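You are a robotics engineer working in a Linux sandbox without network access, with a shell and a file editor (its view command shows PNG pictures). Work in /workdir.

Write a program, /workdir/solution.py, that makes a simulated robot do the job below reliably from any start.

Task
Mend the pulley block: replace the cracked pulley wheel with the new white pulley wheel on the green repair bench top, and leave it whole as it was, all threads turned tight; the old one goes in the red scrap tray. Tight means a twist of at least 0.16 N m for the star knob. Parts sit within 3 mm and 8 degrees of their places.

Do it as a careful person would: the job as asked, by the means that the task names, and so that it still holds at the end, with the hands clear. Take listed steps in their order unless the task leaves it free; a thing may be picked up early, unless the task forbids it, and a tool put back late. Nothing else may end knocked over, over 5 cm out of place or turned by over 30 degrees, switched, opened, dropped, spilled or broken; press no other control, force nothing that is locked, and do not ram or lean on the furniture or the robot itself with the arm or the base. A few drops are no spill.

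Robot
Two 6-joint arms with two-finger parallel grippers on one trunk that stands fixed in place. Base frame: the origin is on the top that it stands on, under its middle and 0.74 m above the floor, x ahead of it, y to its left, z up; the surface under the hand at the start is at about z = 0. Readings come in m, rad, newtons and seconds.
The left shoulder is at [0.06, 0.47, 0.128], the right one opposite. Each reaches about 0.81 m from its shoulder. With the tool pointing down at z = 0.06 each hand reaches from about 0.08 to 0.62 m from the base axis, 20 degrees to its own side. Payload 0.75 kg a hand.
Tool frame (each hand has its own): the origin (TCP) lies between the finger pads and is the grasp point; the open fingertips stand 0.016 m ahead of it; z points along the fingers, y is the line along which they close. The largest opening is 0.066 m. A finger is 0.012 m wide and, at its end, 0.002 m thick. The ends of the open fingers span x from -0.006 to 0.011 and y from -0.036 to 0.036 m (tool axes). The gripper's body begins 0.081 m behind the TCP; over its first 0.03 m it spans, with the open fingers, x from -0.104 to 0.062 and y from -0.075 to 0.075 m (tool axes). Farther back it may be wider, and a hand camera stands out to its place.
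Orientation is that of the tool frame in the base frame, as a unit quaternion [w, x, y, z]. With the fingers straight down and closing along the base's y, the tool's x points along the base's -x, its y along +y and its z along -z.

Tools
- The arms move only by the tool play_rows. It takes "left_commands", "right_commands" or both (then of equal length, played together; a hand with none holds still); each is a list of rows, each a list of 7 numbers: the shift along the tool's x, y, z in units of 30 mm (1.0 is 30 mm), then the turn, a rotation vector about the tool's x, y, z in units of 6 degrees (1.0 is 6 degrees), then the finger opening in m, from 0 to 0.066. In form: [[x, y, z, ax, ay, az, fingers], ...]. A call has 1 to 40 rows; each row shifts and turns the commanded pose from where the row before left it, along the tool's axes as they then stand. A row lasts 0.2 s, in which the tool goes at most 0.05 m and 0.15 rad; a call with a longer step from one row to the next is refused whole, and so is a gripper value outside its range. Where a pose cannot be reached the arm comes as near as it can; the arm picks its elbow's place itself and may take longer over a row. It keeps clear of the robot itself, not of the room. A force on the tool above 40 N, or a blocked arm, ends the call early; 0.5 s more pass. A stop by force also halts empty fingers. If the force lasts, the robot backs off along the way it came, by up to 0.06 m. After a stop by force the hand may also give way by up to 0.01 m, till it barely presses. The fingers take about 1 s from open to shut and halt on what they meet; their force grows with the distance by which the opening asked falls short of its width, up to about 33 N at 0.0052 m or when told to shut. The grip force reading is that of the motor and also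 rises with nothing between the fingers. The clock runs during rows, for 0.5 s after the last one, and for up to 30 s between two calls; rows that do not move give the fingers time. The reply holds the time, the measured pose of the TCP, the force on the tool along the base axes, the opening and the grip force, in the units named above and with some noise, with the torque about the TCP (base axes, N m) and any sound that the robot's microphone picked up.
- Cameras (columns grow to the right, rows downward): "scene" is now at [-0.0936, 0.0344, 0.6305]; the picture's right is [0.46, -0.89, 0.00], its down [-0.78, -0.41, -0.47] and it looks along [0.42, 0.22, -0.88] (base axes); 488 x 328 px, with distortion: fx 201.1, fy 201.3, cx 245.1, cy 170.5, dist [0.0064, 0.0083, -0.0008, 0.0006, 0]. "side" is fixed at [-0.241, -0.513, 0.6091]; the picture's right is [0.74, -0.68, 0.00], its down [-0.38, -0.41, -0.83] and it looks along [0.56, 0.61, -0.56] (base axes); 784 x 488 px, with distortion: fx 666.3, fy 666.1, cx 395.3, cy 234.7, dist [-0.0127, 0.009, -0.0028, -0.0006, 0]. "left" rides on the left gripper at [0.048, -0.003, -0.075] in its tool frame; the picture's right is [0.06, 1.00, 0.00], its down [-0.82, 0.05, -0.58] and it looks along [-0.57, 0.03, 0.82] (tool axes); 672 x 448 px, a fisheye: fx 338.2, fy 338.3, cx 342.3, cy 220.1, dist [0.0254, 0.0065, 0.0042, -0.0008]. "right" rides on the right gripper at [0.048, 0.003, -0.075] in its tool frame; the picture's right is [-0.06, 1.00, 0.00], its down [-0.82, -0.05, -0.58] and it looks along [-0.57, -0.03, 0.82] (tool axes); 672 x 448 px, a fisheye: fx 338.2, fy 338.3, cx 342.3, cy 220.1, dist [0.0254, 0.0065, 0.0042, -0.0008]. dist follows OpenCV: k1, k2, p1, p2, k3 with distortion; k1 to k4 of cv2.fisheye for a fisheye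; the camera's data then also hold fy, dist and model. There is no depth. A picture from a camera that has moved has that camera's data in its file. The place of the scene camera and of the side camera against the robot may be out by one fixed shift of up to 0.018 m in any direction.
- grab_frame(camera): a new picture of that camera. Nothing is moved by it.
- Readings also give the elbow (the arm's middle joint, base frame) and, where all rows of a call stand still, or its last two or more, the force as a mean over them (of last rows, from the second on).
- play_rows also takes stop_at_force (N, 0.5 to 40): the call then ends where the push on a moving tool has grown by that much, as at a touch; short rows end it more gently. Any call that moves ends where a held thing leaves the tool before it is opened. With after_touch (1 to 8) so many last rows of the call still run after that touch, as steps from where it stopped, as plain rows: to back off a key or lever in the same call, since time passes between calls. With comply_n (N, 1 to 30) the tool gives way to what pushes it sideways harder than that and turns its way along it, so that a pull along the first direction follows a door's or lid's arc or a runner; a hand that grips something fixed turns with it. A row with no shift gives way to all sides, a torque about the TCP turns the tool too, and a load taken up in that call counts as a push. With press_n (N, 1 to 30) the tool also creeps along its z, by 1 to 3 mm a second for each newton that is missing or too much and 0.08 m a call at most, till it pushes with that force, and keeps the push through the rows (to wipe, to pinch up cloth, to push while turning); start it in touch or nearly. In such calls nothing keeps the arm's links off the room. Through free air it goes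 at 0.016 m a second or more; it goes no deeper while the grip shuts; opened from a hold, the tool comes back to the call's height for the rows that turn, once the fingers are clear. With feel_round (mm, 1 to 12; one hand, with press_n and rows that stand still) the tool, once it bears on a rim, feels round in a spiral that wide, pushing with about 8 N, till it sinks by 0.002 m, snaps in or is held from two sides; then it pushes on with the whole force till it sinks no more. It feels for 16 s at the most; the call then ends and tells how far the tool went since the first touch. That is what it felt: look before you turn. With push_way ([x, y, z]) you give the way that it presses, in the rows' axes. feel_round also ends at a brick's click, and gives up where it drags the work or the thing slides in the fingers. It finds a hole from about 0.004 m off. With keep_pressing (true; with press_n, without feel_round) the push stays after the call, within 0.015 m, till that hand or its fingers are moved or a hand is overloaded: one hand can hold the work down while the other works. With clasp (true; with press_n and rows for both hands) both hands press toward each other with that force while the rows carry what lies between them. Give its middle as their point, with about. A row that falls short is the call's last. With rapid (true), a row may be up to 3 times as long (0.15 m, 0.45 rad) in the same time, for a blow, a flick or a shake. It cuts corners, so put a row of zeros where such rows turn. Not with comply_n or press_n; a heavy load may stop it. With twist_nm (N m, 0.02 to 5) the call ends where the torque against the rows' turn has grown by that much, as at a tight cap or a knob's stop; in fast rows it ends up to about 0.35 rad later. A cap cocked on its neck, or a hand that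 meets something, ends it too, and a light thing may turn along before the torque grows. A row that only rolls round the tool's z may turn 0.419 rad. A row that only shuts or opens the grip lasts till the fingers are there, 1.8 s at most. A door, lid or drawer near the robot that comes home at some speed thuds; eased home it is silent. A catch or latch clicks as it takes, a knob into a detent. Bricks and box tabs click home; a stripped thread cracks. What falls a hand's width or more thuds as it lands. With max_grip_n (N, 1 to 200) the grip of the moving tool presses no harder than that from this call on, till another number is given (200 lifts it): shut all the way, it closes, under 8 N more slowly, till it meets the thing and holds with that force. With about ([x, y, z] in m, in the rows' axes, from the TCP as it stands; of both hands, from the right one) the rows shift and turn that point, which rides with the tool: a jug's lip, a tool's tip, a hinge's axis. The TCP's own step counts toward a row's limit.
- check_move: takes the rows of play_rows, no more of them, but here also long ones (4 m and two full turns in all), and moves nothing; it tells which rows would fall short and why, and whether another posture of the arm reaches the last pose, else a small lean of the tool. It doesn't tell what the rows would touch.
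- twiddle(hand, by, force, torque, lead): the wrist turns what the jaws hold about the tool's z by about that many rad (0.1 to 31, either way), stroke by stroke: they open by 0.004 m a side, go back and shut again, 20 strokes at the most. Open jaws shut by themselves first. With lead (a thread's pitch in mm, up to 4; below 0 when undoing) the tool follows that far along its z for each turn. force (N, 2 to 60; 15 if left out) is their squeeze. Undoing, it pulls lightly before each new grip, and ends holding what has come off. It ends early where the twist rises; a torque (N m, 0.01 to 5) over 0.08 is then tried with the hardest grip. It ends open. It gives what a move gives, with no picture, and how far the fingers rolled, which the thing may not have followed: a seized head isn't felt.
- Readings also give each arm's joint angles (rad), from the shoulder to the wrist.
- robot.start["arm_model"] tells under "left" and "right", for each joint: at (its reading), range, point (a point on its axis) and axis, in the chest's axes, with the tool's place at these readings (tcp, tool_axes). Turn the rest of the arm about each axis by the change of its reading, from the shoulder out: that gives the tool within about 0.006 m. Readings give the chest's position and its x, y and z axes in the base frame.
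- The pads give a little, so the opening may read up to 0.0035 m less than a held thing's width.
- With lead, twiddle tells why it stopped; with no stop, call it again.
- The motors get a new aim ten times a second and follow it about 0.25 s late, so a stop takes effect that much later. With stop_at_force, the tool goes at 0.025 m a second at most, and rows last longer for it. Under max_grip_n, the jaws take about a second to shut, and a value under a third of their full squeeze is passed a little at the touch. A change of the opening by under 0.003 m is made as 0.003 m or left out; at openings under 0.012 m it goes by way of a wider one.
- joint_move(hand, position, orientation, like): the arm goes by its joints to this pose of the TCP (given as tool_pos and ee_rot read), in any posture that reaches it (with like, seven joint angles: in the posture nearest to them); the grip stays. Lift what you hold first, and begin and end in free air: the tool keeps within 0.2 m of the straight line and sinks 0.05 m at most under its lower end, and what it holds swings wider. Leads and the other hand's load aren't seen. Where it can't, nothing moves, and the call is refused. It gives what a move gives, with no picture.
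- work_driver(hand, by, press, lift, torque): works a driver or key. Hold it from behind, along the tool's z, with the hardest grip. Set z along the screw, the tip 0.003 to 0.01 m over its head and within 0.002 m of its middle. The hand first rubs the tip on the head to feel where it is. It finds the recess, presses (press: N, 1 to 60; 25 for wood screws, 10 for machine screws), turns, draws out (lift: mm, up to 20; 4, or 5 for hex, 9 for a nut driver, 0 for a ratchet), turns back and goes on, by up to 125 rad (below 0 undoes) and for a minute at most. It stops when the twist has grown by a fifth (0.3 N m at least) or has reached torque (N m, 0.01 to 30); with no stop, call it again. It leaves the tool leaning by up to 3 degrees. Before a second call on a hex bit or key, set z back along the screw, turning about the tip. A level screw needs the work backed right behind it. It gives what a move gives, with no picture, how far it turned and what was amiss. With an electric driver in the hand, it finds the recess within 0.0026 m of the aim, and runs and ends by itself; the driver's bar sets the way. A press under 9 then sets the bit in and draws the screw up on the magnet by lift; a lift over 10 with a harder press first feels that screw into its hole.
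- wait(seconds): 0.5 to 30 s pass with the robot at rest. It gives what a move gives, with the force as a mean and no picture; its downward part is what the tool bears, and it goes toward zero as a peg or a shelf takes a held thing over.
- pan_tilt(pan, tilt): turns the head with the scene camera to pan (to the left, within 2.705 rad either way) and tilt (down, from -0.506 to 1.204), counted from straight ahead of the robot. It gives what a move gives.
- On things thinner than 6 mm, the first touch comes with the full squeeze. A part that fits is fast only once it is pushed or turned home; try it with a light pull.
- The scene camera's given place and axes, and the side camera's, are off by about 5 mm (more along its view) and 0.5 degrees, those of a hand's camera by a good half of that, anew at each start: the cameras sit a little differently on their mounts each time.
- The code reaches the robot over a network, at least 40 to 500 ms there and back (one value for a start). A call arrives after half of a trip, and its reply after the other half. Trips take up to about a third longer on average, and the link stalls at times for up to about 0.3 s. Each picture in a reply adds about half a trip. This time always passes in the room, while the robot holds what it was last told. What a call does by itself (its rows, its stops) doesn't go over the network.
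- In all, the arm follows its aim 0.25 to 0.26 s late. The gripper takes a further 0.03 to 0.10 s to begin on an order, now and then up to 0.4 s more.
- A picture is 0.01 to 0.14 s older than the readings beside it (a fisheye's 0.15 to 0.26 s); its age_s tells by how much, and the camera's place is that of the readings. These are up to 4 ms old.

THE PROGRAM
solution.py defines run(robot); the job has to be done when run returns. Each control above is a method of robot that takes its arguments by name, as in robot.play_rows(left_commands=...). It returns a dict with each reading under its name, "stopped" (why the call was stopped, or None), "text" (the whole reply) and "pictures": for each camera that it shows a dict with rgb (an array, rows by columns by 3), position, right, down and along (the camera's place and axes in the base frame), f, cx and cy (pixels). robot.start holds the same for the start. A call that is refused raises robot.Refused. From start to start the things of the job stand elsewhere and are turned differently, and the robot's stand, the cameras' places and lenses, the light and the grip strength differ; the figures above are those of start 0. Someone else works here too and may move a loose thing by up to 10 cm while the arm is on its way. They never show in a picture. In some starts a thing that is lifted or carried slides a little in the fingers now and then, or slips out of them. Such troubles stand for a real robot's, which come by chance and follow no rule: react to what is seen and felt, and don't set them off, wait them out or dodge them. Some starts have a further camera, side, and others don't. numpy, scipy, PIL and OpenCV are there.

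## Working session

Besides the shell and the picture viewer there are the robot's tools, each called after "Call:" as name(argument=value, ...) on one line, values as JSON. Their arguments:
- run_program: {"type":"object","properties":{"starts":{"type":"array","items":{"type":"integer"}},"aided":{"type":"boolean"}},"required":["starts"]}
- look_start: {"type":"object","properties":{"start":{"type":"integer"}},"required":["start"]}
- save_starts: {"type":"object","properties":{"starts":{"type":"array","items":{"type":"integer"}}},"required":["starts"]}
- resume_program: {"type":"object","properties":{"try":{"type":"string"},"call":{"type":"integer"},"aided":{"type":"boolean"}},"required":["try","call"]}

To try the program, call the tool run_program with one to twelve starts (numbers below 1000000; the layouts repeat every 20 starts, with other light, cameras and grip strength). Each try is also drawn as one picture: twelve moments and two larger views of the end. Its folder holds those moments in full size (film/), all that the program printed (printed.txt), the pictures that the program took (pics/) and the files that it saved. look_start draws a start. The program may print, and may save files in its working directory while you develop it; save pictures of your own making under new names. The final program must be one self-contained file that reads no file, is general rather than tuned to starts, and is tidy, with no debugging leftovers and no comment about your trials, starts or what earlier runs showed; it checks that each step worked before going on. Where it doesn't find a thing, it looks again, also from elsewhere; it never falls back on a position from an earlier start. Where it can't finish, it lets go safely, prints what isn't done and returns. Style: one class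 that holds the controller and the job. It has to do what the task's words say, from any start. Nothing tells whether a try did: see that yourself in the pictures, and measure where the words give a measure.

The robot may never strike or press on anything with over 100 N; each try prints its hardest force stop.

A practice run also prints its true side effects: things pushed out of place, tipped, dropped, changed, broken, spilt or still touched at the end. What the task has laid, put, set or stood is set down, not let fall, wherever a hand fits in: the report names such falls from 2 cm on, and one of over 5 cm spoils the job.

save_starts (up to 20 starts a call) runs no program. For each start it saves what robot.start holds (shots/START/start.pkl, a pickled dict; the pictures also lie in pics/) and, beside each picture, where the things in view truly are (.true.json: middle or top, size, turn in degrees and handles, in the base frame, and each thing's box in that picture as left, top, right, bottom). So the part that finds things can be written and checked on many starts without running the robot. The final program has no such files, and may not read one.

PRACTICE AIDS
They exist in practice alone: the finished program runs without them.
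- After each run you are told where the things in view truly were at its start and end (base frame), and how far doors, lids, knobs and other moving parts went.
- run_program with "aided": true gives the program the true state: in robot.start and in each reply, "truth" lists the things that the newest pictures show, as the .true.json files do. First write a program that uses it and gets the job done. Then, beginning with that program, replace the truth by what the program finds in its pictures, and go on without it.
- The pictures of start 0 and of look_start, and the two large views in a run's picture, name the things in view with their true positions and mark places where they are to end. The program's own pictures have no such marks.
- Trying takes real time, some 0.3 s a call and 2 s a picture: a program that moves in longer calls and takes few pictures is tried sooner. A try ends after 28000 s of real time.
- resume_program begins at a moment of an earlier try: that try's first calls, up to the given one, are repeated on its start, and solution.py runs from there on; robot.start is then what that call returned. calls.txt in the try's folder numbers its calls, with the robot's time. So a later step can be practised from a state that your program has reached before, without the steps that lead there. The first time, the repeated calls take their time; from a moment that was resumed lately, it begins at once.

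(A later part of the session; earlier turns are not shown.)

View /workdir/view/all_side.png

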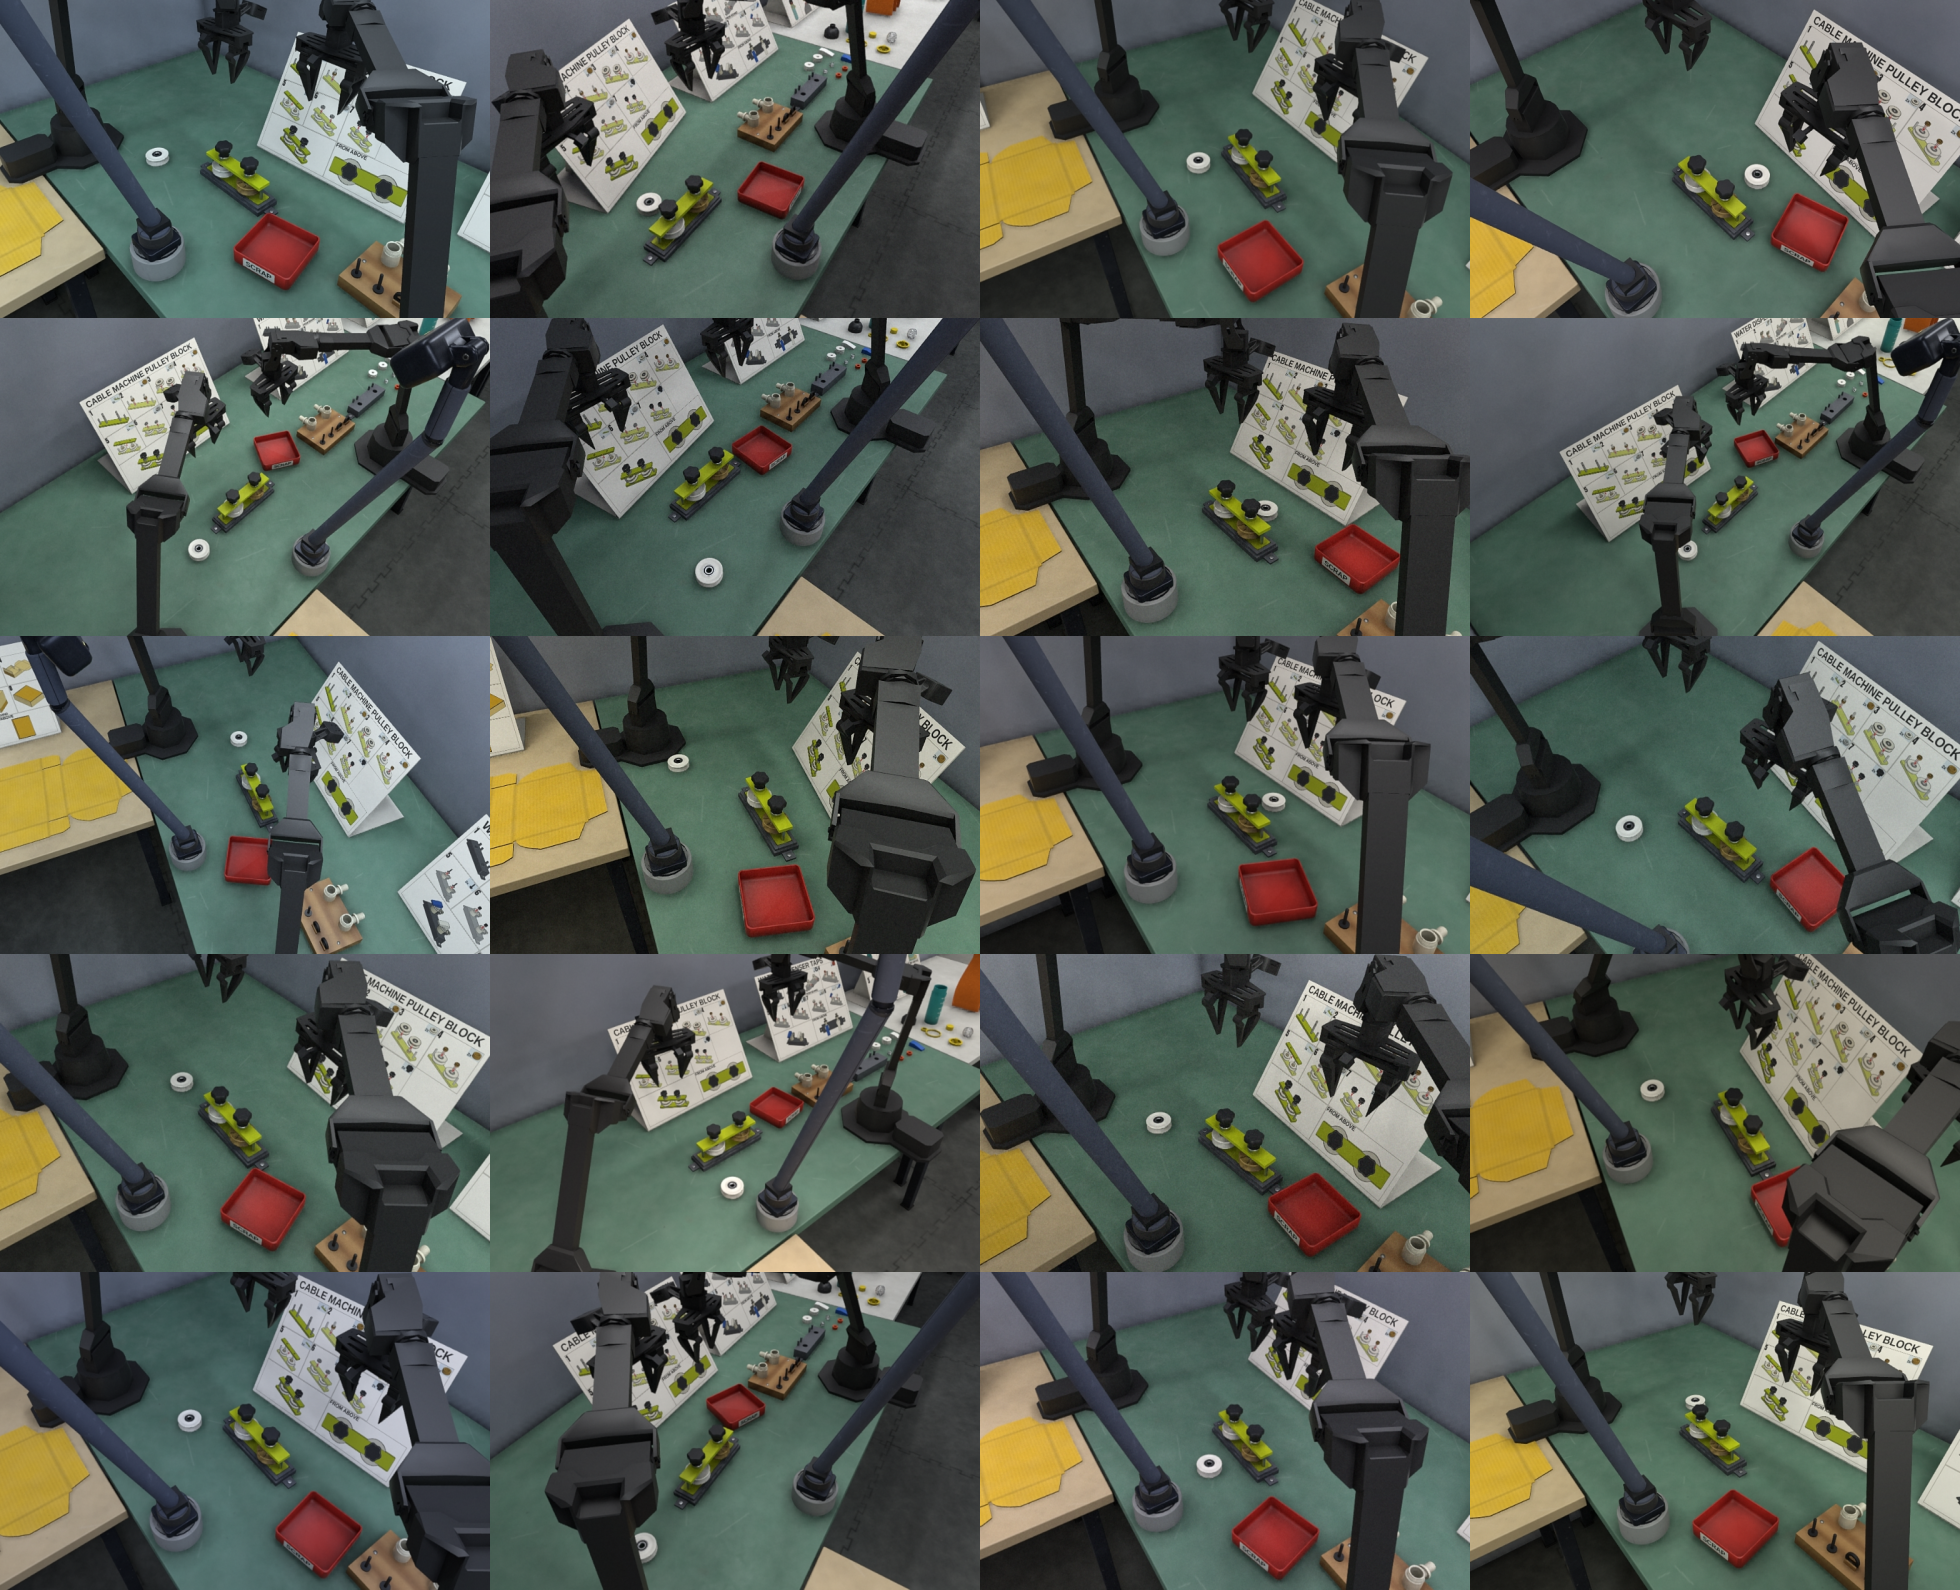

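```bash
cd /workdir; cat > /tmp/list.py <<'E'
import json,glob,pickle
for s in range(20):
    th={}
    for f in glob.glob(f'shots/{s}/pics/*.true.json'):
        for t in json.load(open(f))['things']:
            if 'centre' in t: th[(t['name'],tuple(t['centre']))]=t
    o=[]
    for k,t in sorted(th.items()):
        n=t['name']
        if n in('axle plate','cracked pulley wheel','red scrap tray','pulley leaflet') or (n=='white pulley wheel' and t['centre'][2]<0.02): o.append(f"{n[:5]} {t['centre'][:2]} {t['yaw']:.0f}")
    print(s,' | '.join(o), sorted(set(k[0] for k in th)-{'axle plate','cracked pulley wheel','red scrap tray','pulley leaflet','white pulley wheel','cover plate','star knob','thick washer'}))
E
python3 /tmp/list.py
```

```text
0 axle  [0.25, 0.058] -90 | crack [0.25, 0.015] -90 | pulle [0.513, -0.055] -86 | red s [0.174, -0.145] -79 | white [0.175, 0.279] 71 ['black gasket', 'tap body', 'valve stem']
1 axle  [0.25, 0.058] -90 | crack [0.25, 0.015] -90 | pulle [0.559, -0.046] -76 | red s [0.135, -0.131] -85 | white [0.351, 0.064] 30 ['black gasket', 'tap body', 'valve stem']
2 axle  [0.25, 0.058] -90 | crack [0.25, 0.015] -90 | pulle [0.543, 0.145] -86 | red s [0.134, -0.154] -87 | white [0.154, 0.154] 176 ['black gasket', 'tap body', 'valve stem']
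3 axle  [0.25, 0.057] -90 | crack [0.25, 0.015] -90 | pulle [0.556, -0.073] -97 | red s [0.343, -0.144] -75 | white [0.368, 0.028] 66 ['black gasket', 'tap body', 'valve stem']
4 axle  [0.25, 0.007] -90 | crack [0.25, -0.035] -90 | pulle [0.622, 0.015] -89 | red s [0.32, -0.211] -119 | white [0.231, 0.201] -165 ['black gasket', 'tap body', 'valve stem']
5 axle  [0.25, 0.057] -90 | crack [0.25, 0.015] -90 | pulle [0.478, 0.069] -80 | red s [0.22, -0.137] -97 | white [0.085, 0.223] 138 ['black gasket', 'tap body', 'valve stem']
6 axle  [0.25, 0.057] -90 | crack [0.25, 0.015] -90 | pulle [0.541, 0.13] -88 | red s [0.381, -0.168] -90 | white [0.338, 0.063] 82 ['tap body', 'valve stem']
7 axle  [0.25, 0.058] -90 | crack [0.25, 0.015] -90 | pulle [0.517, 0.189] -94 | red s [0.347, -0.186] -114 | white [0.239, 0.262] -50 ['black gasket', 'tap body', 'valve stem']
8 axle  [0.25, 0.108] -90 | crack [0.25, 0.065] -90 | pulle [0.544, 0.09] -91 | red s [0.149, -0.088] -117 | white [0.287, 0.356] 81 ['black gasket', 'tap body', 'valve stem']
9 axle  [0.25, 0.057] -90 | crack [0.25, 0.015] -90 | pulle [0.499, 0.063] -100 | red s [0.169, -0.146] -105 | white [0.114, 0.335] -32 ['black gasket', 'tap body', 'valve stem']
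10 axle  [0.25, 0.058] -90 | crack [0.25, 0.015] -90 | pulle [0.529, 0.137] -87 | red s [0.186, -0.157] -114 | white [0.363, 0.075] 56 ['black gasket', 'tap body', 'valve stem']
11 axle  [0.25, 0.108] -90 | crack [0.25, 0.065] -90 | pulle [0.553, 0.007] -104 | red s [0.303, -0.102] -100 | white [0.132, 0.271] 166 ['black gasket', 'tap body', 'valve stem']
12 axle  [0.25, 0.058] -90 | crack [0.25, 0.015] -90 | pulle [0.595, -0.051] -92 | red s [0.182, -0.147] -70 | white [0.243, 0.276] -13 ['black gasket', 'tap body', 'valve stem']
13 axle  [0.25, -0.042] -90 | crack [0.25, -0.085] -90 | pulle [0.558, -0.109] -87 | red s [0.287, -0.265] -80 | white [0.125, 0.037] 129 ['tap body', 'valve stem']
14 axle  [0.25, 0.058] -90 | crack [0.25, 0.015] -90 | pulle [0.493, -0.023] -99 | red s [0.254, -0.143] -99 | white [0.184, 0.261] -53 ['black gasket', 'tap body', 'valve stem']
15 axle  [0.25, -0.042] -90 | crack [0.25, -0.085] -90 | pulle [0.466, 0.001] -93 | red s [0.256, -0.242] -92 | white [0.115, 0.176] 48 ['tap body', 'valve stem']
16 axle  [0.25, 0.057] -90 | crack [0.25, 0.015] -90 | pulle [0.482, 0.024] -83 | red s [0.212, -0.184] -81 | white [0.168, 0.225] -134 ['black gasket', 'tap body', 'valve stem']
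17 axle  [0.25, 0.058] -90 | crack [0.25, 0.015] -90 | pulle [0.546, -0.081] -91 | red s [0.303, -0.159] -113 | white [0.251, 0.299] -77 ['black gasket', 'tap body', 'valve stem']
18 axle  [0.25, 0.057] -90 | crack [0.25, 0.015] -90 | pulle [0.584, 0.182] -90 | red s [0.163, -0.184] -76 | white [0.151, 0.051] 104 ['black gasket', 'tap body', 'valve stem']
19 axle  [0.25, 0.107] -90 | crack [0.25, 0.065] -90 | pulle [0.554, 0.015] -84 | red s [0.132, -0.128] -80 | white [0.336, 0.299] -7 ['tap body', 'valve stem']
```

```bash
cd /workdir; python3 -c "
import cv2,numpy as np,json
ims=[]
for s in (1,3,6,9,11,14):
    im=cv2.imread(f'shots/{s}/pics/000_side.png')
    t=[t for t in json.load(open(f'shots/{s}/pics/000_side.true.json'))['things'] if t['name']=='axle plate'][0]
    b=t['box'];cx=(b[0]+b[2])//2;cy=(b[1]+b[3])//2-10
    ims.append(cv2.resize(im[cy-80:cy+80,cx-80:cx+80],None,fx=4,fy=4,interpolation=cv2.INTER_CUBIC))
cv2.imwrite('view/a.png',np.vstack([np.hstack(ims[:3]),np.hstack(ims[3:])]))
"
```

```text
(no output)
```

View /workdir/view/a.png

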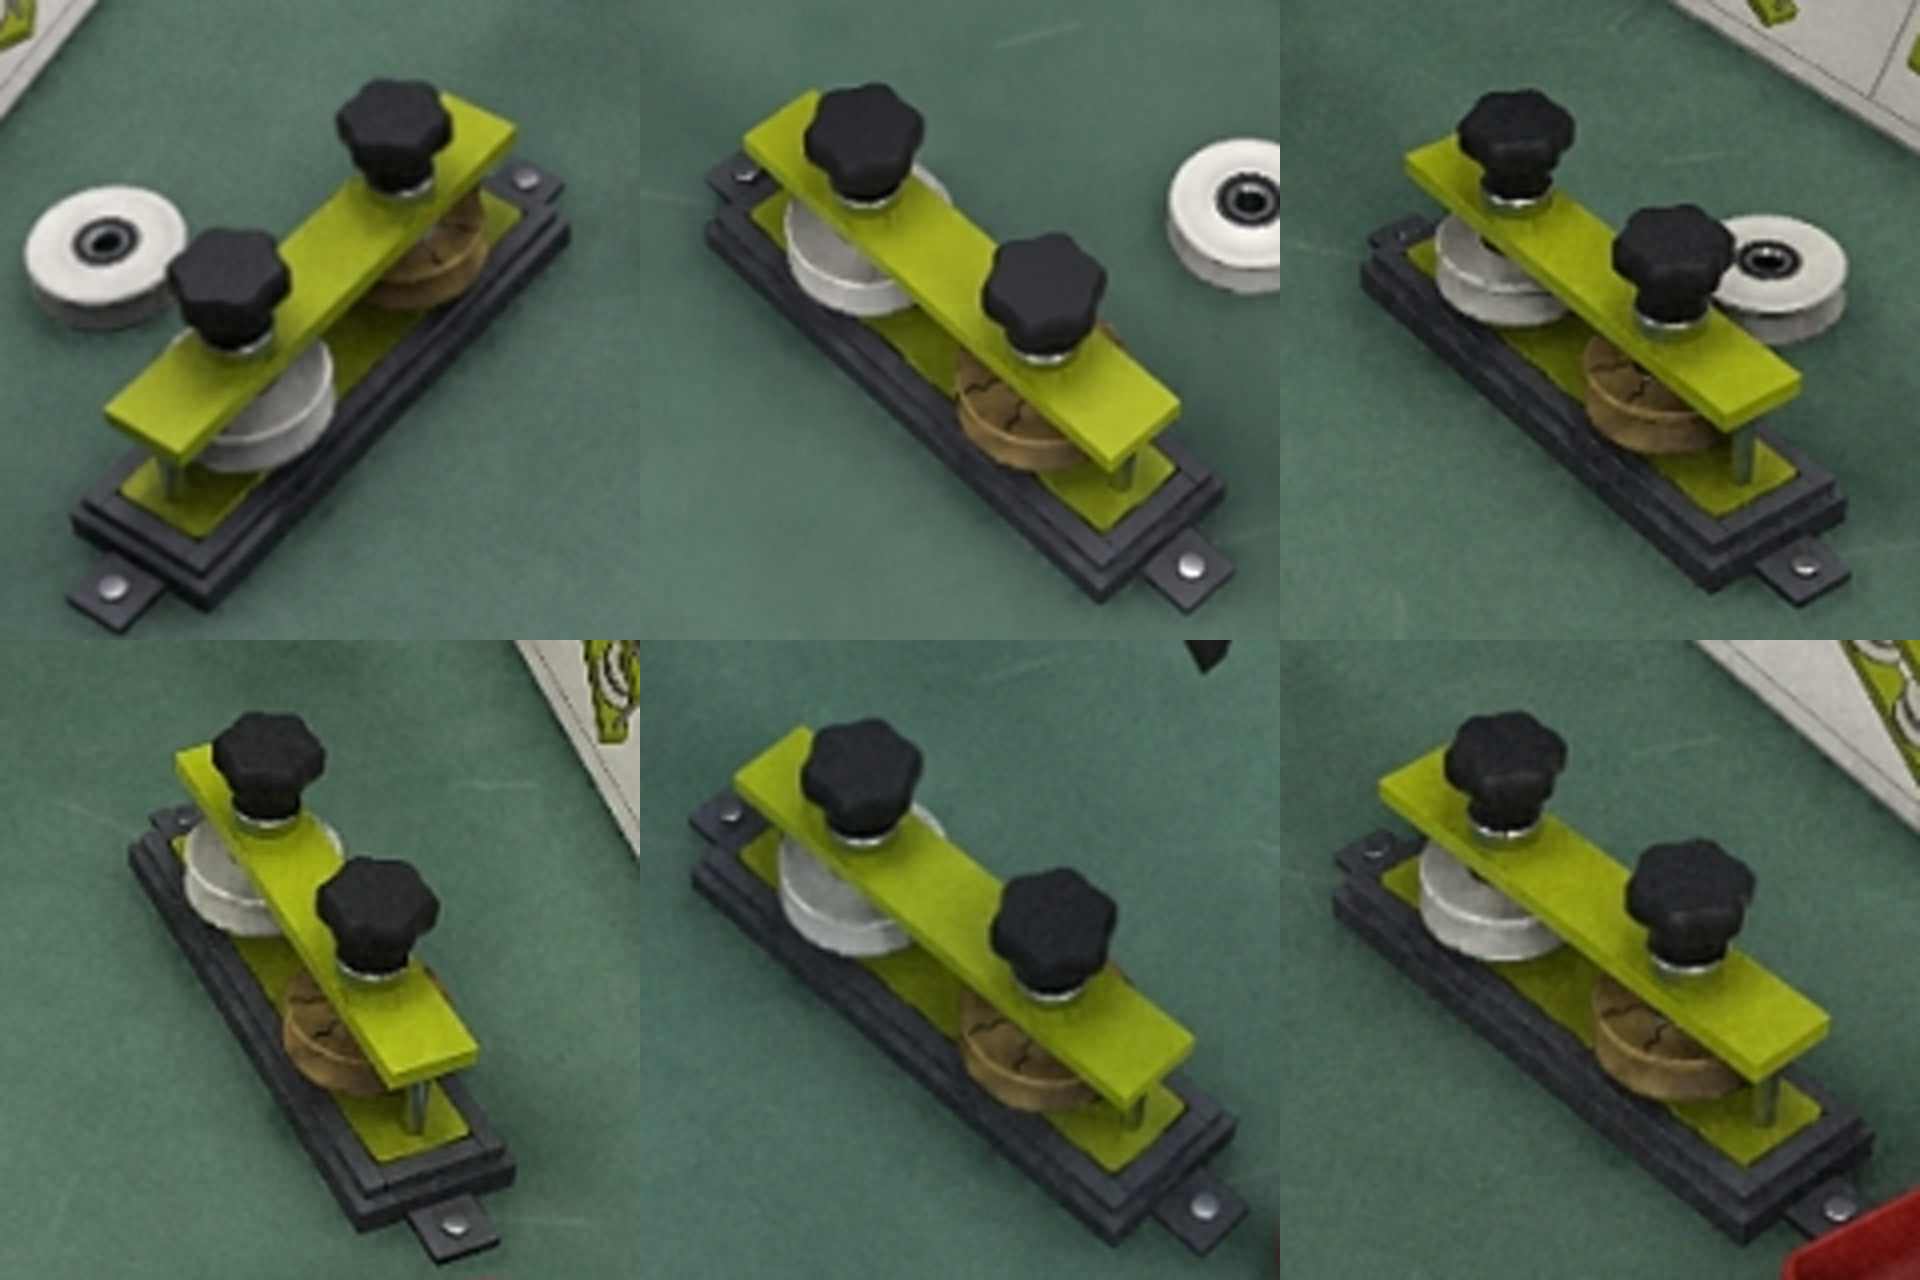

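```bash
cd /workdir; cat > solution.py <<'E'
import numpy as np, os, sys, time, pickle
from scipy.spatial.transform import Rotation as Rot
def q2R(q): return Rot.from_quat([q[1],q[2],q[3],q[0]]).as_matrix()
DOWN=np.diag([-1.,1,-1])
def ori(yaw=0,pitch=0):
    return Rot.from_euler('z',yaw,degrees=True).as_matrix()@Rot.from_euler('y',pitch,degrees=True).as_matrix()@DOWN
def run(robot):
    print(os.getcwd(), os.path.exists('/workdir/shots'), sys.version, [m for m in dir(robot) if m[0]!='_'], os.cpu_count())
    st=robot.start
    print(st.get('truth'))
    cmd={h:[np.array(st[h+'_tool_pos']),q2R(st[h+'_ee_rot'])] for h in('left','right')}
    log=[]
    def move(h,p,R,w=0.066,still=2):
        p0,R0=cmd[h]; p=np.array(p,float)
        rv=Rot.from_matrix(R0.T@R).as_rotvec()
        n=int(max(1,np.ceil(np.linalg.norm(p-p0)/0.025),np.ceil(np.linalg.norm(rv)/0.12)))
        rows=[];Rc=R0
        for i in range(n):
            rows.append(list(Rc.T@(p-p0)/n/0.03)+list(np.degrees(rv)/n/6)+[w]); Rc=Rc@Rot.from_rotvec(rv/n).as_matrix()
        rows+=[[0]*6+[w]]*still
        r=robot.play_rows(**{h+'_commands':rows})
        cmd[h]=[p,R]
        print('MOVE',h,p,'err',np.round(np.array(r[h+'_tool_pos'])-p,4),np.round(np.degrees(Rot.from_matrix(q2R(r[h+'_ee_rot'])@R.T).as_rotvec()),2),r[h+'_force'],list(r['pictures']),r['clock'])
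        return r
    def pic(c):
        r=robot.grab_frame(camera=c); log.append(r); return r
    r=move('right',[0.28,-0.25,0.26],ori())
    print(r['text']); print({k:v for k,v in r.items() if k not in('pictures','text')})
    r=pic('scene'); print(r['text']); print(r.keys())
    move('left',[0.25,0.0,0.30],ori(0,-20)); pic('left')
    move('left',[0.25,0.058,0.20],ori()); pic('left')
    move('left',[0.25,0.058,0.14],ori()); pic('left')
    move('left',[0.25,0.015,0.13],ori()); pic('left')
    move('left',[0.25,0.015,0.16],ori(-45)); pic('left')
    move('left',[0.25,0.101,0.16],ori(-90)); pic('left')
    move('left',[0.25,0.2,0.16],ori(-90)); pic('left')
    move('left',[0.25,0.22,0.06],ori(-90)); pic('left')
    move('left',[0.25,0.22,0.16],ori(-90));
    move('left',[0.15,0.058,0.16],ori(0)); pic('left')
    move('left',[0.16,0.058,0.05],ori(0)); pic('left')
    move('left',[0.16,0.058,0.04],ori(0,-25)); pic('left')
    move('left',[0.16,0.058,0.16],ori(0),w=0.03,still=6); pic('left')
    move('left',[0.16,0.058,0.16],ori(0),w=0.0,still=6); pic('left')
    r=robot.pan_tilt(pan=0.0,tilt=0.9); print(r['text'],list(r['pictures'])); pic('scene'); pic('side')
    pickle.dump(log,open('log.pkl','wb'))
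E
```

```text
(no output)
```

Call:
run_program(starts=[0], aided=true)

```text
start 0: the program ran to its end; ended at 37 s after 32 calls; force stops 0; side effects: none; picture: runs/002_start0/film.png
truly, at the start (base frame, m): white pulley wheel middle [0.25, 0.101, 0.037], turned -90.0 degrees; white pulley wheel middle [0.175, 0.279, 0.009], turned 71.0 degrees; cover plate middle [0.25, 0.058, 0.058], turned -90.0 degrees; thick washer middle [0.25, 0.101, 0.066], turned -90.0 degrees; thick washer middle [0.25, 0.015, 0.066], turned -90.0 degrees; star knob middle [0.25, 0.101, 0.084], turned -90.0 degrees; star knob middle [0.25, 0.015, 0.084], turned -90.0 degrees; cracked pulley wheel middle [0.25, 0.015, 0.037], turned -90.0 degrees; red scrap tray top [0.174, -0.145, 0.004], turned -79.0 degrees; axle plate middle [0.25, 0.058, 0.047], turned -90.0 degrees; pulley leaflet middle [0.513, -0.055, 0.133], turned -86.0 degrees; red scrap tray middle [0.174, -0.145, 0.016], turned -79.0 degrees; tap body middle [0.318, -0.312, 0.032], turned -90.0 degrees; valve stem middle [0.23, -0.287, 0.041], turned -90.0 degrees; valve stem middle [0.23, -0.332, 0.041], turned -90.0 degrees; black gasket middle [0.23, -0.374, 0.039], turned -90.0 degrees
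truly, at the end (base frame, m): white pulley wheel middle [0.25, 0.101, 0.037], turned -90.0 degrees; white pulley wheel middle [0.175, 0.279, 0.009], turned 71.0 degrees; cover plate middle [0.25, 0.058, 0.058], turned -90.0 degrees; thick washer middle [0.25, 0.101, 0.066], turned -90.0 degrees; thick washer middle [0.25, 0.015, 0.066], turned -90.0 degrees; star knob middle [0.25, 0.101, 0.084], turned -90.0 degrees; star knob middle [0.25, 0.015, 0.084], turned -90.0 degrees; cracked pulley wheel middle [0.25, 0.015, 0.037], turned -90.0 degrees; red scrap tray top [0.174, -0.145, 0.004], turned -79.0 degrees; axle plate middle [0.25, 0.058, 0.047], turned -90.0 degrees; valve stem middle [0.23, -0.287, 0.041], turned -90.0 degrees; tap body middle [0.318, -0.312, 0.032], turned -90.0 degrees; valve stem middle [0.23, -0.332, 0.041], turned -90.0 degrees; red scrap tray middle [0.174, -0.145, 0.016], turned -79.0 degrees; black gasket middle [0.23, -0.374, 0.039], turned -90.0 degrees; tap body middle [0.318, -0.392, 0.032], turned -90.0 degrees
, -0.392, 0.032], 'size': [0.032, 0.067, 0.06], 'yaw': -90.0, 'tilt': 0, 'foot_top_z': [0.002, 0.062]}, {'name': 'black gasket', 'centre': [0.23, -0.416, 0.039], 'size': [0.027, 0.027, 0.006], 'yaw': -90.0, 'tilt': 90, 'foot_top_z': [0.026, 0.053]}]}
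taken
dict_keys(['stopped', 'text', 'taken', 'truth', 'pictures'])
MOVE left [0.25 0.   0.3 ] err [-0.0003 -0.0009  0.0015] [ 0.11 -0.15  0.02] [-0.9, 2.6, 0.1] [] 5.2
MOVE left [0.25  0.058 0.2  ] err [-0.0002 -0.0029 -0.0076] [1.15 0.   0.11] [4.3, -9.4, 2.2] [] 7.4
MOVE left [0.25  0.058 0.14 ] err [-0.0001 -0.0015  0.0021] [ 0.23 -0.34  0.  ] [1.4, -3.7, 2.4] [] 9.1
MOVE left [0.25  0.015 0.13 ] err [0.0005 0.0013 0.0003] [ 0.23 -0.34 -0.11] [-3.1, 8.0, -2.6] [] 10.6
MOVE left [0.25  0.015 0.16 ] err [ 0.0003  0.001  -0.0045] [ 0.83 -0.1   0.08] [-0.8, 4.6, -2.9] [] 13.2
MOVE left [0.25  0.101 0.16 ] err [ 0.0009 -0.0024 -0.0042] [ 0.81  0.32 -0.16] [2.8, -6.8, 0.8] [] 15.7
MOVE left [0.25 0.2  0.16] err [ 0.0025 -0.0005 -0.0029] [ 0.49  0.16 -0.16] [2.8, -5.6, 1.4] [] 17.6
MOVE left [0.25 0.22 0.06] err [ 0.0012 -0.0037  0.0043] [-0.41 -0.57 -0.32] [0.1, -0.8, 2.5] [] 19.8
MOVE left [0.25 0.22 0.16] err [-0.0006 -0.0005 -0.0053] [ 0.81  0.49 -0.16] [0.3, 1.2, -3.2] [] 21.7
MOVE left [0.15  0.058 0.16 ] err [0.0018 0.0016 0.0002] [ 0.   -0.69 -0.34] [-1.0, 6.5, -3.8] [] 25.5
MOVE left [0.16  0.058 0.05 ] err [-0.0007 -0.002   0.0041] [-0.57 -0.8  -0.23] [0.2, -1.4, 3.1] [] 27.6
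MOVE left [0.16  0.058 0.04 ] err [ 0.0019 -0.0027  0.0045] [-0.67 -0.54 -0.15] [0.1, -1.1, 2.2] [] 29.6
MOVE left [0.16  0.058 0.16 ] err [-0.0011  0.0004 -0.0094] [ 1.38 -0.34 -0.23] [-0.6, -1.0, -3.6] [] 32.5
MOVE left [0.16  0.058 0.16 ] err [-0.002   0.     -0.0081] [ 1.26  0.   -0.34] [-0.3, 0.1, -3.0] [] 35.0
clock: 36.6
left_tool_pos: [0.1581, 0.0578, 0.1524]
left_ee_rot: [0.001, 0.003, 1.0, 0.01]
left_force: [0.1, -0.5, -3.3]
left_ft_torque: [-0.13, -0.09, 0.01]
left_width: 0.0
left_gripper_force: 25.7
left_joint angles: [1.34, 0.25, 0.0, 1.494, -0.005, 1.417, 1.335]
left_elbow: [0.0899, 0.3411, 0.404]
right_tool_pos: [0.2786, -0.2514, 0.26]
right_ee_rot: [0.001, 0.002, 1.0, 0.001]
right_force: [1.5, 0.4, 0.6]
right_ft_torque: [-0.03, 0.0, -0.03]
right_width: 0.0661
right_gripper_force: 0.1
right_joint angles: [0.785, -0.164, 0.0, 1.648, 0.0, 1.656, 0.787]
right_elbow: [0.067, -0.463, 0.434]
chest position: [0.0, 0.0002, 0.1281]
chest axes: [[1.0, 0.0, 0.0], [0.0, 1.0, 0.0], [0.0, 0.0, 1.0]]
head pan, tilt: [0.0, 0.902] []
```

```bash
cd /workdir; ls -R runs | head -80; cut -c1-400 runs/002_start0/printed.txt | head -50; cat runs/002_start0/calls.txt | cut -c1-200 | head -20
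```

```text
runs:
002_start0

runs/002_start0:
calls.txt
film
film.png
log.pkl
pics
printed.txt
solution.py

runs/002_start0/film:
00_0s.png
01_2s.png
02_2s.png
03_9s.png
04_16s.png
05_22s.png
06_22s.png
07_28s.png
08_35s.png
09_37s.png
10_37s.png
11_37s.png

runs/002_start0/pics:
000_left.json
000_left.png
000_right.json
000_right.png
000_scene.json
000_scene.png
000_side.json
000_side.png
002_scene.json
002_scene.png
004_left.json
004_left.png
006_left.json
006_left.png
009_left.json
009_left.png
011_left.json
011_left.png
013_left.json
013_left.png
016_left.json
016_left.png
018_left.json
018_left.png
020_left.json
020_left.png
024_left.json
024_left.png
027_left.json
027_left.png
029_left.json
029_left.png
031_left.json
031_left.png
034_left.json
034_left.png
036_scene.json
036_scene.png
037_side.json
037_side.png
/workdir/runs/002_start0 True 3.13.15 (main, Aug  5 2026, 12:25:43) [GCC 15.3.0] ['Refused', 'start'] 2
[{'name': 'white pulley wheel', 'centre': [0.25, 0.101, 0.037], 'size': [0.057, 0.057, 0.018], 'yaw': -90.0, 'tilt': 0, 'foot_top_z': [0.028, 0.046]}, {'name': 'white pulley wheel', 'centre': [0.175, 0.279, 0.009], 'size': [0.057, 0.057, 0.018], 'yaw': 71.0, 'tilt': 0, 'foot_top_z': [0.0, 0.018]}, {'name': 'cover plate', 'centre': [0.25, 0.058, 0.058], 'size': [0.18, 0.032, 0.008], 'yaw': -90.0, '
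MOVE right [ 0.28 -0.25  0.26] err [-0.0009  0.0001 -0.0002] [-0.11  0.11 -0.11] [3.3, 4.7, 3.4] [] 2.4
clock: 2.4
left_tool_pos: [0.3117, 0.1652, 0.231]
left_ee_rot: [-0.006, 0.002, 1.0, 0.006]
left_force: [-0.3, -0.4, -0.7]
left_mean force: [-0.23, -0.06, -0.38]
left_ft_torque: [-0.04, -0.09, -0.02]
left_width: 0.0661
left_gripper_force: 0.0
left_joint angles: [0.88, 0.134, 0.0, 1.393, 0.002, 1.634, 0.876]
left_elbow: [0.123, 0.3939, 0.4168]
right_tool_pos: [0.2791, -0.2499, 0.2598]
right_ee_rot: [-0.001, 0.001, 1.0, -0.001]
right_force: [3.3, 4.7, 3.4]
right_mean force: [3.95, 3.91, 2.79]
right_ft_torque: [-0.11, 0.09, -0.05]
right_width: 0.0661
right_gripper_force: 0.2
right_joint angles: [0.787, -0.155, 0.0, 1.641, 0.0, 1.66, 0.789]
right_elbow: [0.069, -0.4611, 0.4339]
right joints allow a turn about the tool's z of: [2.269, -3.84]
chest position: [0.0, 0.0002, 0.1281]
chest axes: [[1.0, 0.0, 0.0], [0.0, 1.0, 0.0], [0.0, 0.0, 1.0]]
head pan, tilt: [0.478, 1.079]
{'stopped': None, 'clock': 2.4, 'left_tool_pos': [0.3117, 0.1652, 0.231], 'left_ee_rot': [-0.006, 0.002, 1.0, 0.006], 'left_force': [-0.3, -0.4, -0.7], 'left_mean force': [-0.23, -0.06, -0.38], 'left_ft_torque': [-0.04, -0.09, -0.02], 'left_width': 0.0661, 'left_gripper_force': 0.0, 'left_joint angles': [0.88, 0.134, 0.0, 1.393, 0.002, 1.634, 0.876], 'left_elbow': [0.123, 0.3939, 0.4168], 'right_t
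taken
dict_keys(['stopped', 'text', 'taken', 'truth', 'pictures'])
MOVE left [0.25 0.   0.3 ] err [-0.0003 -0.0009  0.0015] [ 0.11 -0.15  0.02] [-0.9, 2.6, 0.1] [] 5.2
MOVE left [0.25  0.058 0.2  ] err [-0.0002 -0.0029 -0.0076] [1.15 0.   0.11] [4.3, -9.4, 2.2] [] 7.4
MOVE left [0.25  0.058 0.14 ] err [-0.0001 -0.0015  0.0021] [ 0.23 -0.34  0.  ] [1.4, -3.7, 2.4] [] 9.1
MOVE left [0.25  0.015 0.13 ] err [0.0005 0.0013 0.0003] [ 0.23 -0.34 -0.11] [-3.1, 8.0, -2.6] [] 10.6
MOVE left [0.25  0.015 0.16 ] err [ 0.0003  0.001  -0.0045] [ 0.83 -0.1   0.08] [-0.8, 4.6, -2.9] [] 13.2
MOVE left [0.25  0.101 0.16 ] err [ 0.0009 -0.0024 -0.0042] [ 0.81  0.32 -0.16] [2.8, -6.8, 0.8] [] 15.7
MOVE left [0.25 0.2  0.16] err [ 0.0025 -0.0005 -0.0029] [ 0.49  0.16 -0.16] [2.8, -5.6, 1.4] [] 17.6
MOVE left [0.25 0.22 0.06] err [ 0.0012 -0.0037  0.0043] [-0.41 -0.57 -0.32] [0.1, -0.8, 2.5] [] 19.8
MOVE left [0.25 0.22 0.16] err [-0.0006 -0.0005 -0.0053] [ 0.81  0.49 -0.16] [0.3, 1.2, -3.2] [] 21.7
MOVE left [0.15  0.058 0.16 ] err [0.0018 0.0016 0.0002] [ 0.   -0.69 -0.34] [-1.0, 6.5, -3.8] [] 25.5
MOVE left [0.16  0.058 0.05 ] err [-0.0007 -0.002   0.0041] [-0.57 -0.8  -0.23] [0.2, -1.4, 3.1] [] 27.6
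MOVE left [0.16  0.058 0.04 ] err [ 0.0019 -0.0027  0.0045] [-0.67 -0.54 -0.15] [0.1, -1.1, 2.2] [] 29.6
MOVE left [0.16  0.058 0.16 ] err [-0.0011  0.0004 -0.0094] [ 1.38 -0.34 -0.23] [-0.6, -1.0, -3.6] [] 32.5
MOVE left [0.16  0.058 0.16 ] err [-0.002   0.     -0.0081] [ 1.26  0.   -0.34] [-0.3, 0.1, -3.0] [] 35.0
clock: 36.6
left_tool_pos: [0.1581, 0.0578, 0.1524]
left_ee_rot: [0.001, 0.003, 1.0, 0.01]
left_force: [0.1, -0.5, -3.3]
left_ft_torque: [-0.13, -0.09, 0.01]
left_width: 0.0
left_gripper_force: 25.7
1 2.4 s play_rows
2 2.5 s grab_frame
3 5.2 s play_rows
4 5.3 s grab_frame
5 7.4 s play_rows
6 7.5 s grab_frame
7 9.1 s play_rows
8 9.2 s grab_frame
9 10.6 s play_rows
10 10.7 s grab_frame
11 13.2 s play_rows
12 13.2 s grab_frame
13 15.7 s play_rows
14 15.8 s grab_frame
15 17.6 s play_rows
16 17.7 s grab_frame
17 19.8 s play_rows
18 19.9 s grab_frame
19 21.7 s play_rows
20 25.5 s play_rows
```

```bash
cd /workdir; cat > mont.py <<'E'
import sys,cv2,numpy as np,os
def mont(files,out,cols=3,scale=1.0,crop=None,labels=None):
    ims=[]
    for i,f in enumerate(files):
        im=cv2.imread(f) if isinstance(f,str) else f
        if crop: im=im[crop[1]:crop[3],crop[0]:crop[2]]
        if ims and (np.array(im.shape[:2])!=sh).any(): im=cv2.resize(im,(int(sh[1]),int(sh[0])),interpolation=cv2.INTER_CUBIC)
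        sh=np.array(im.shape[:2])
        im=cv2.resize(im,None,fx=scale,fy=scale,interpolation=cv2.INTER_CUBIC if scale>=1 else cv2.INTER_AREA)
        lab=labels[i] if labels else (os.path.basename(f) if isinstance(f,str) else str(i))
        cv2.putText(im,lab,(4,14),0,0.5,(0,255,255),1); ims.append(im)
    while len(ims)%cols: ims.append(np.zeros_like(ims[0]))
    cv2.imwrite(out,np.vstack([np.hstack(ims[r:r+cols]) for r in range(0,len(ims),cols)]))
if __name__=='__main__':
    mont(sys.argv[4:],sys.argv[1],int(sys.argv[2]),float(sys.argv[3]))
E
P=runs/002_start0/pics; python3 mont.py view/a.png 3 1 $P/00[469]_left.png $P/01*_left.png $P/020_left.png $P/024_left.png; python3 mont.py view/b.png 3 1 $P/02[79]_left.png $P/03*_left.png $P/036_scene.png $P/037_side.png
```

```text
(no output)
```

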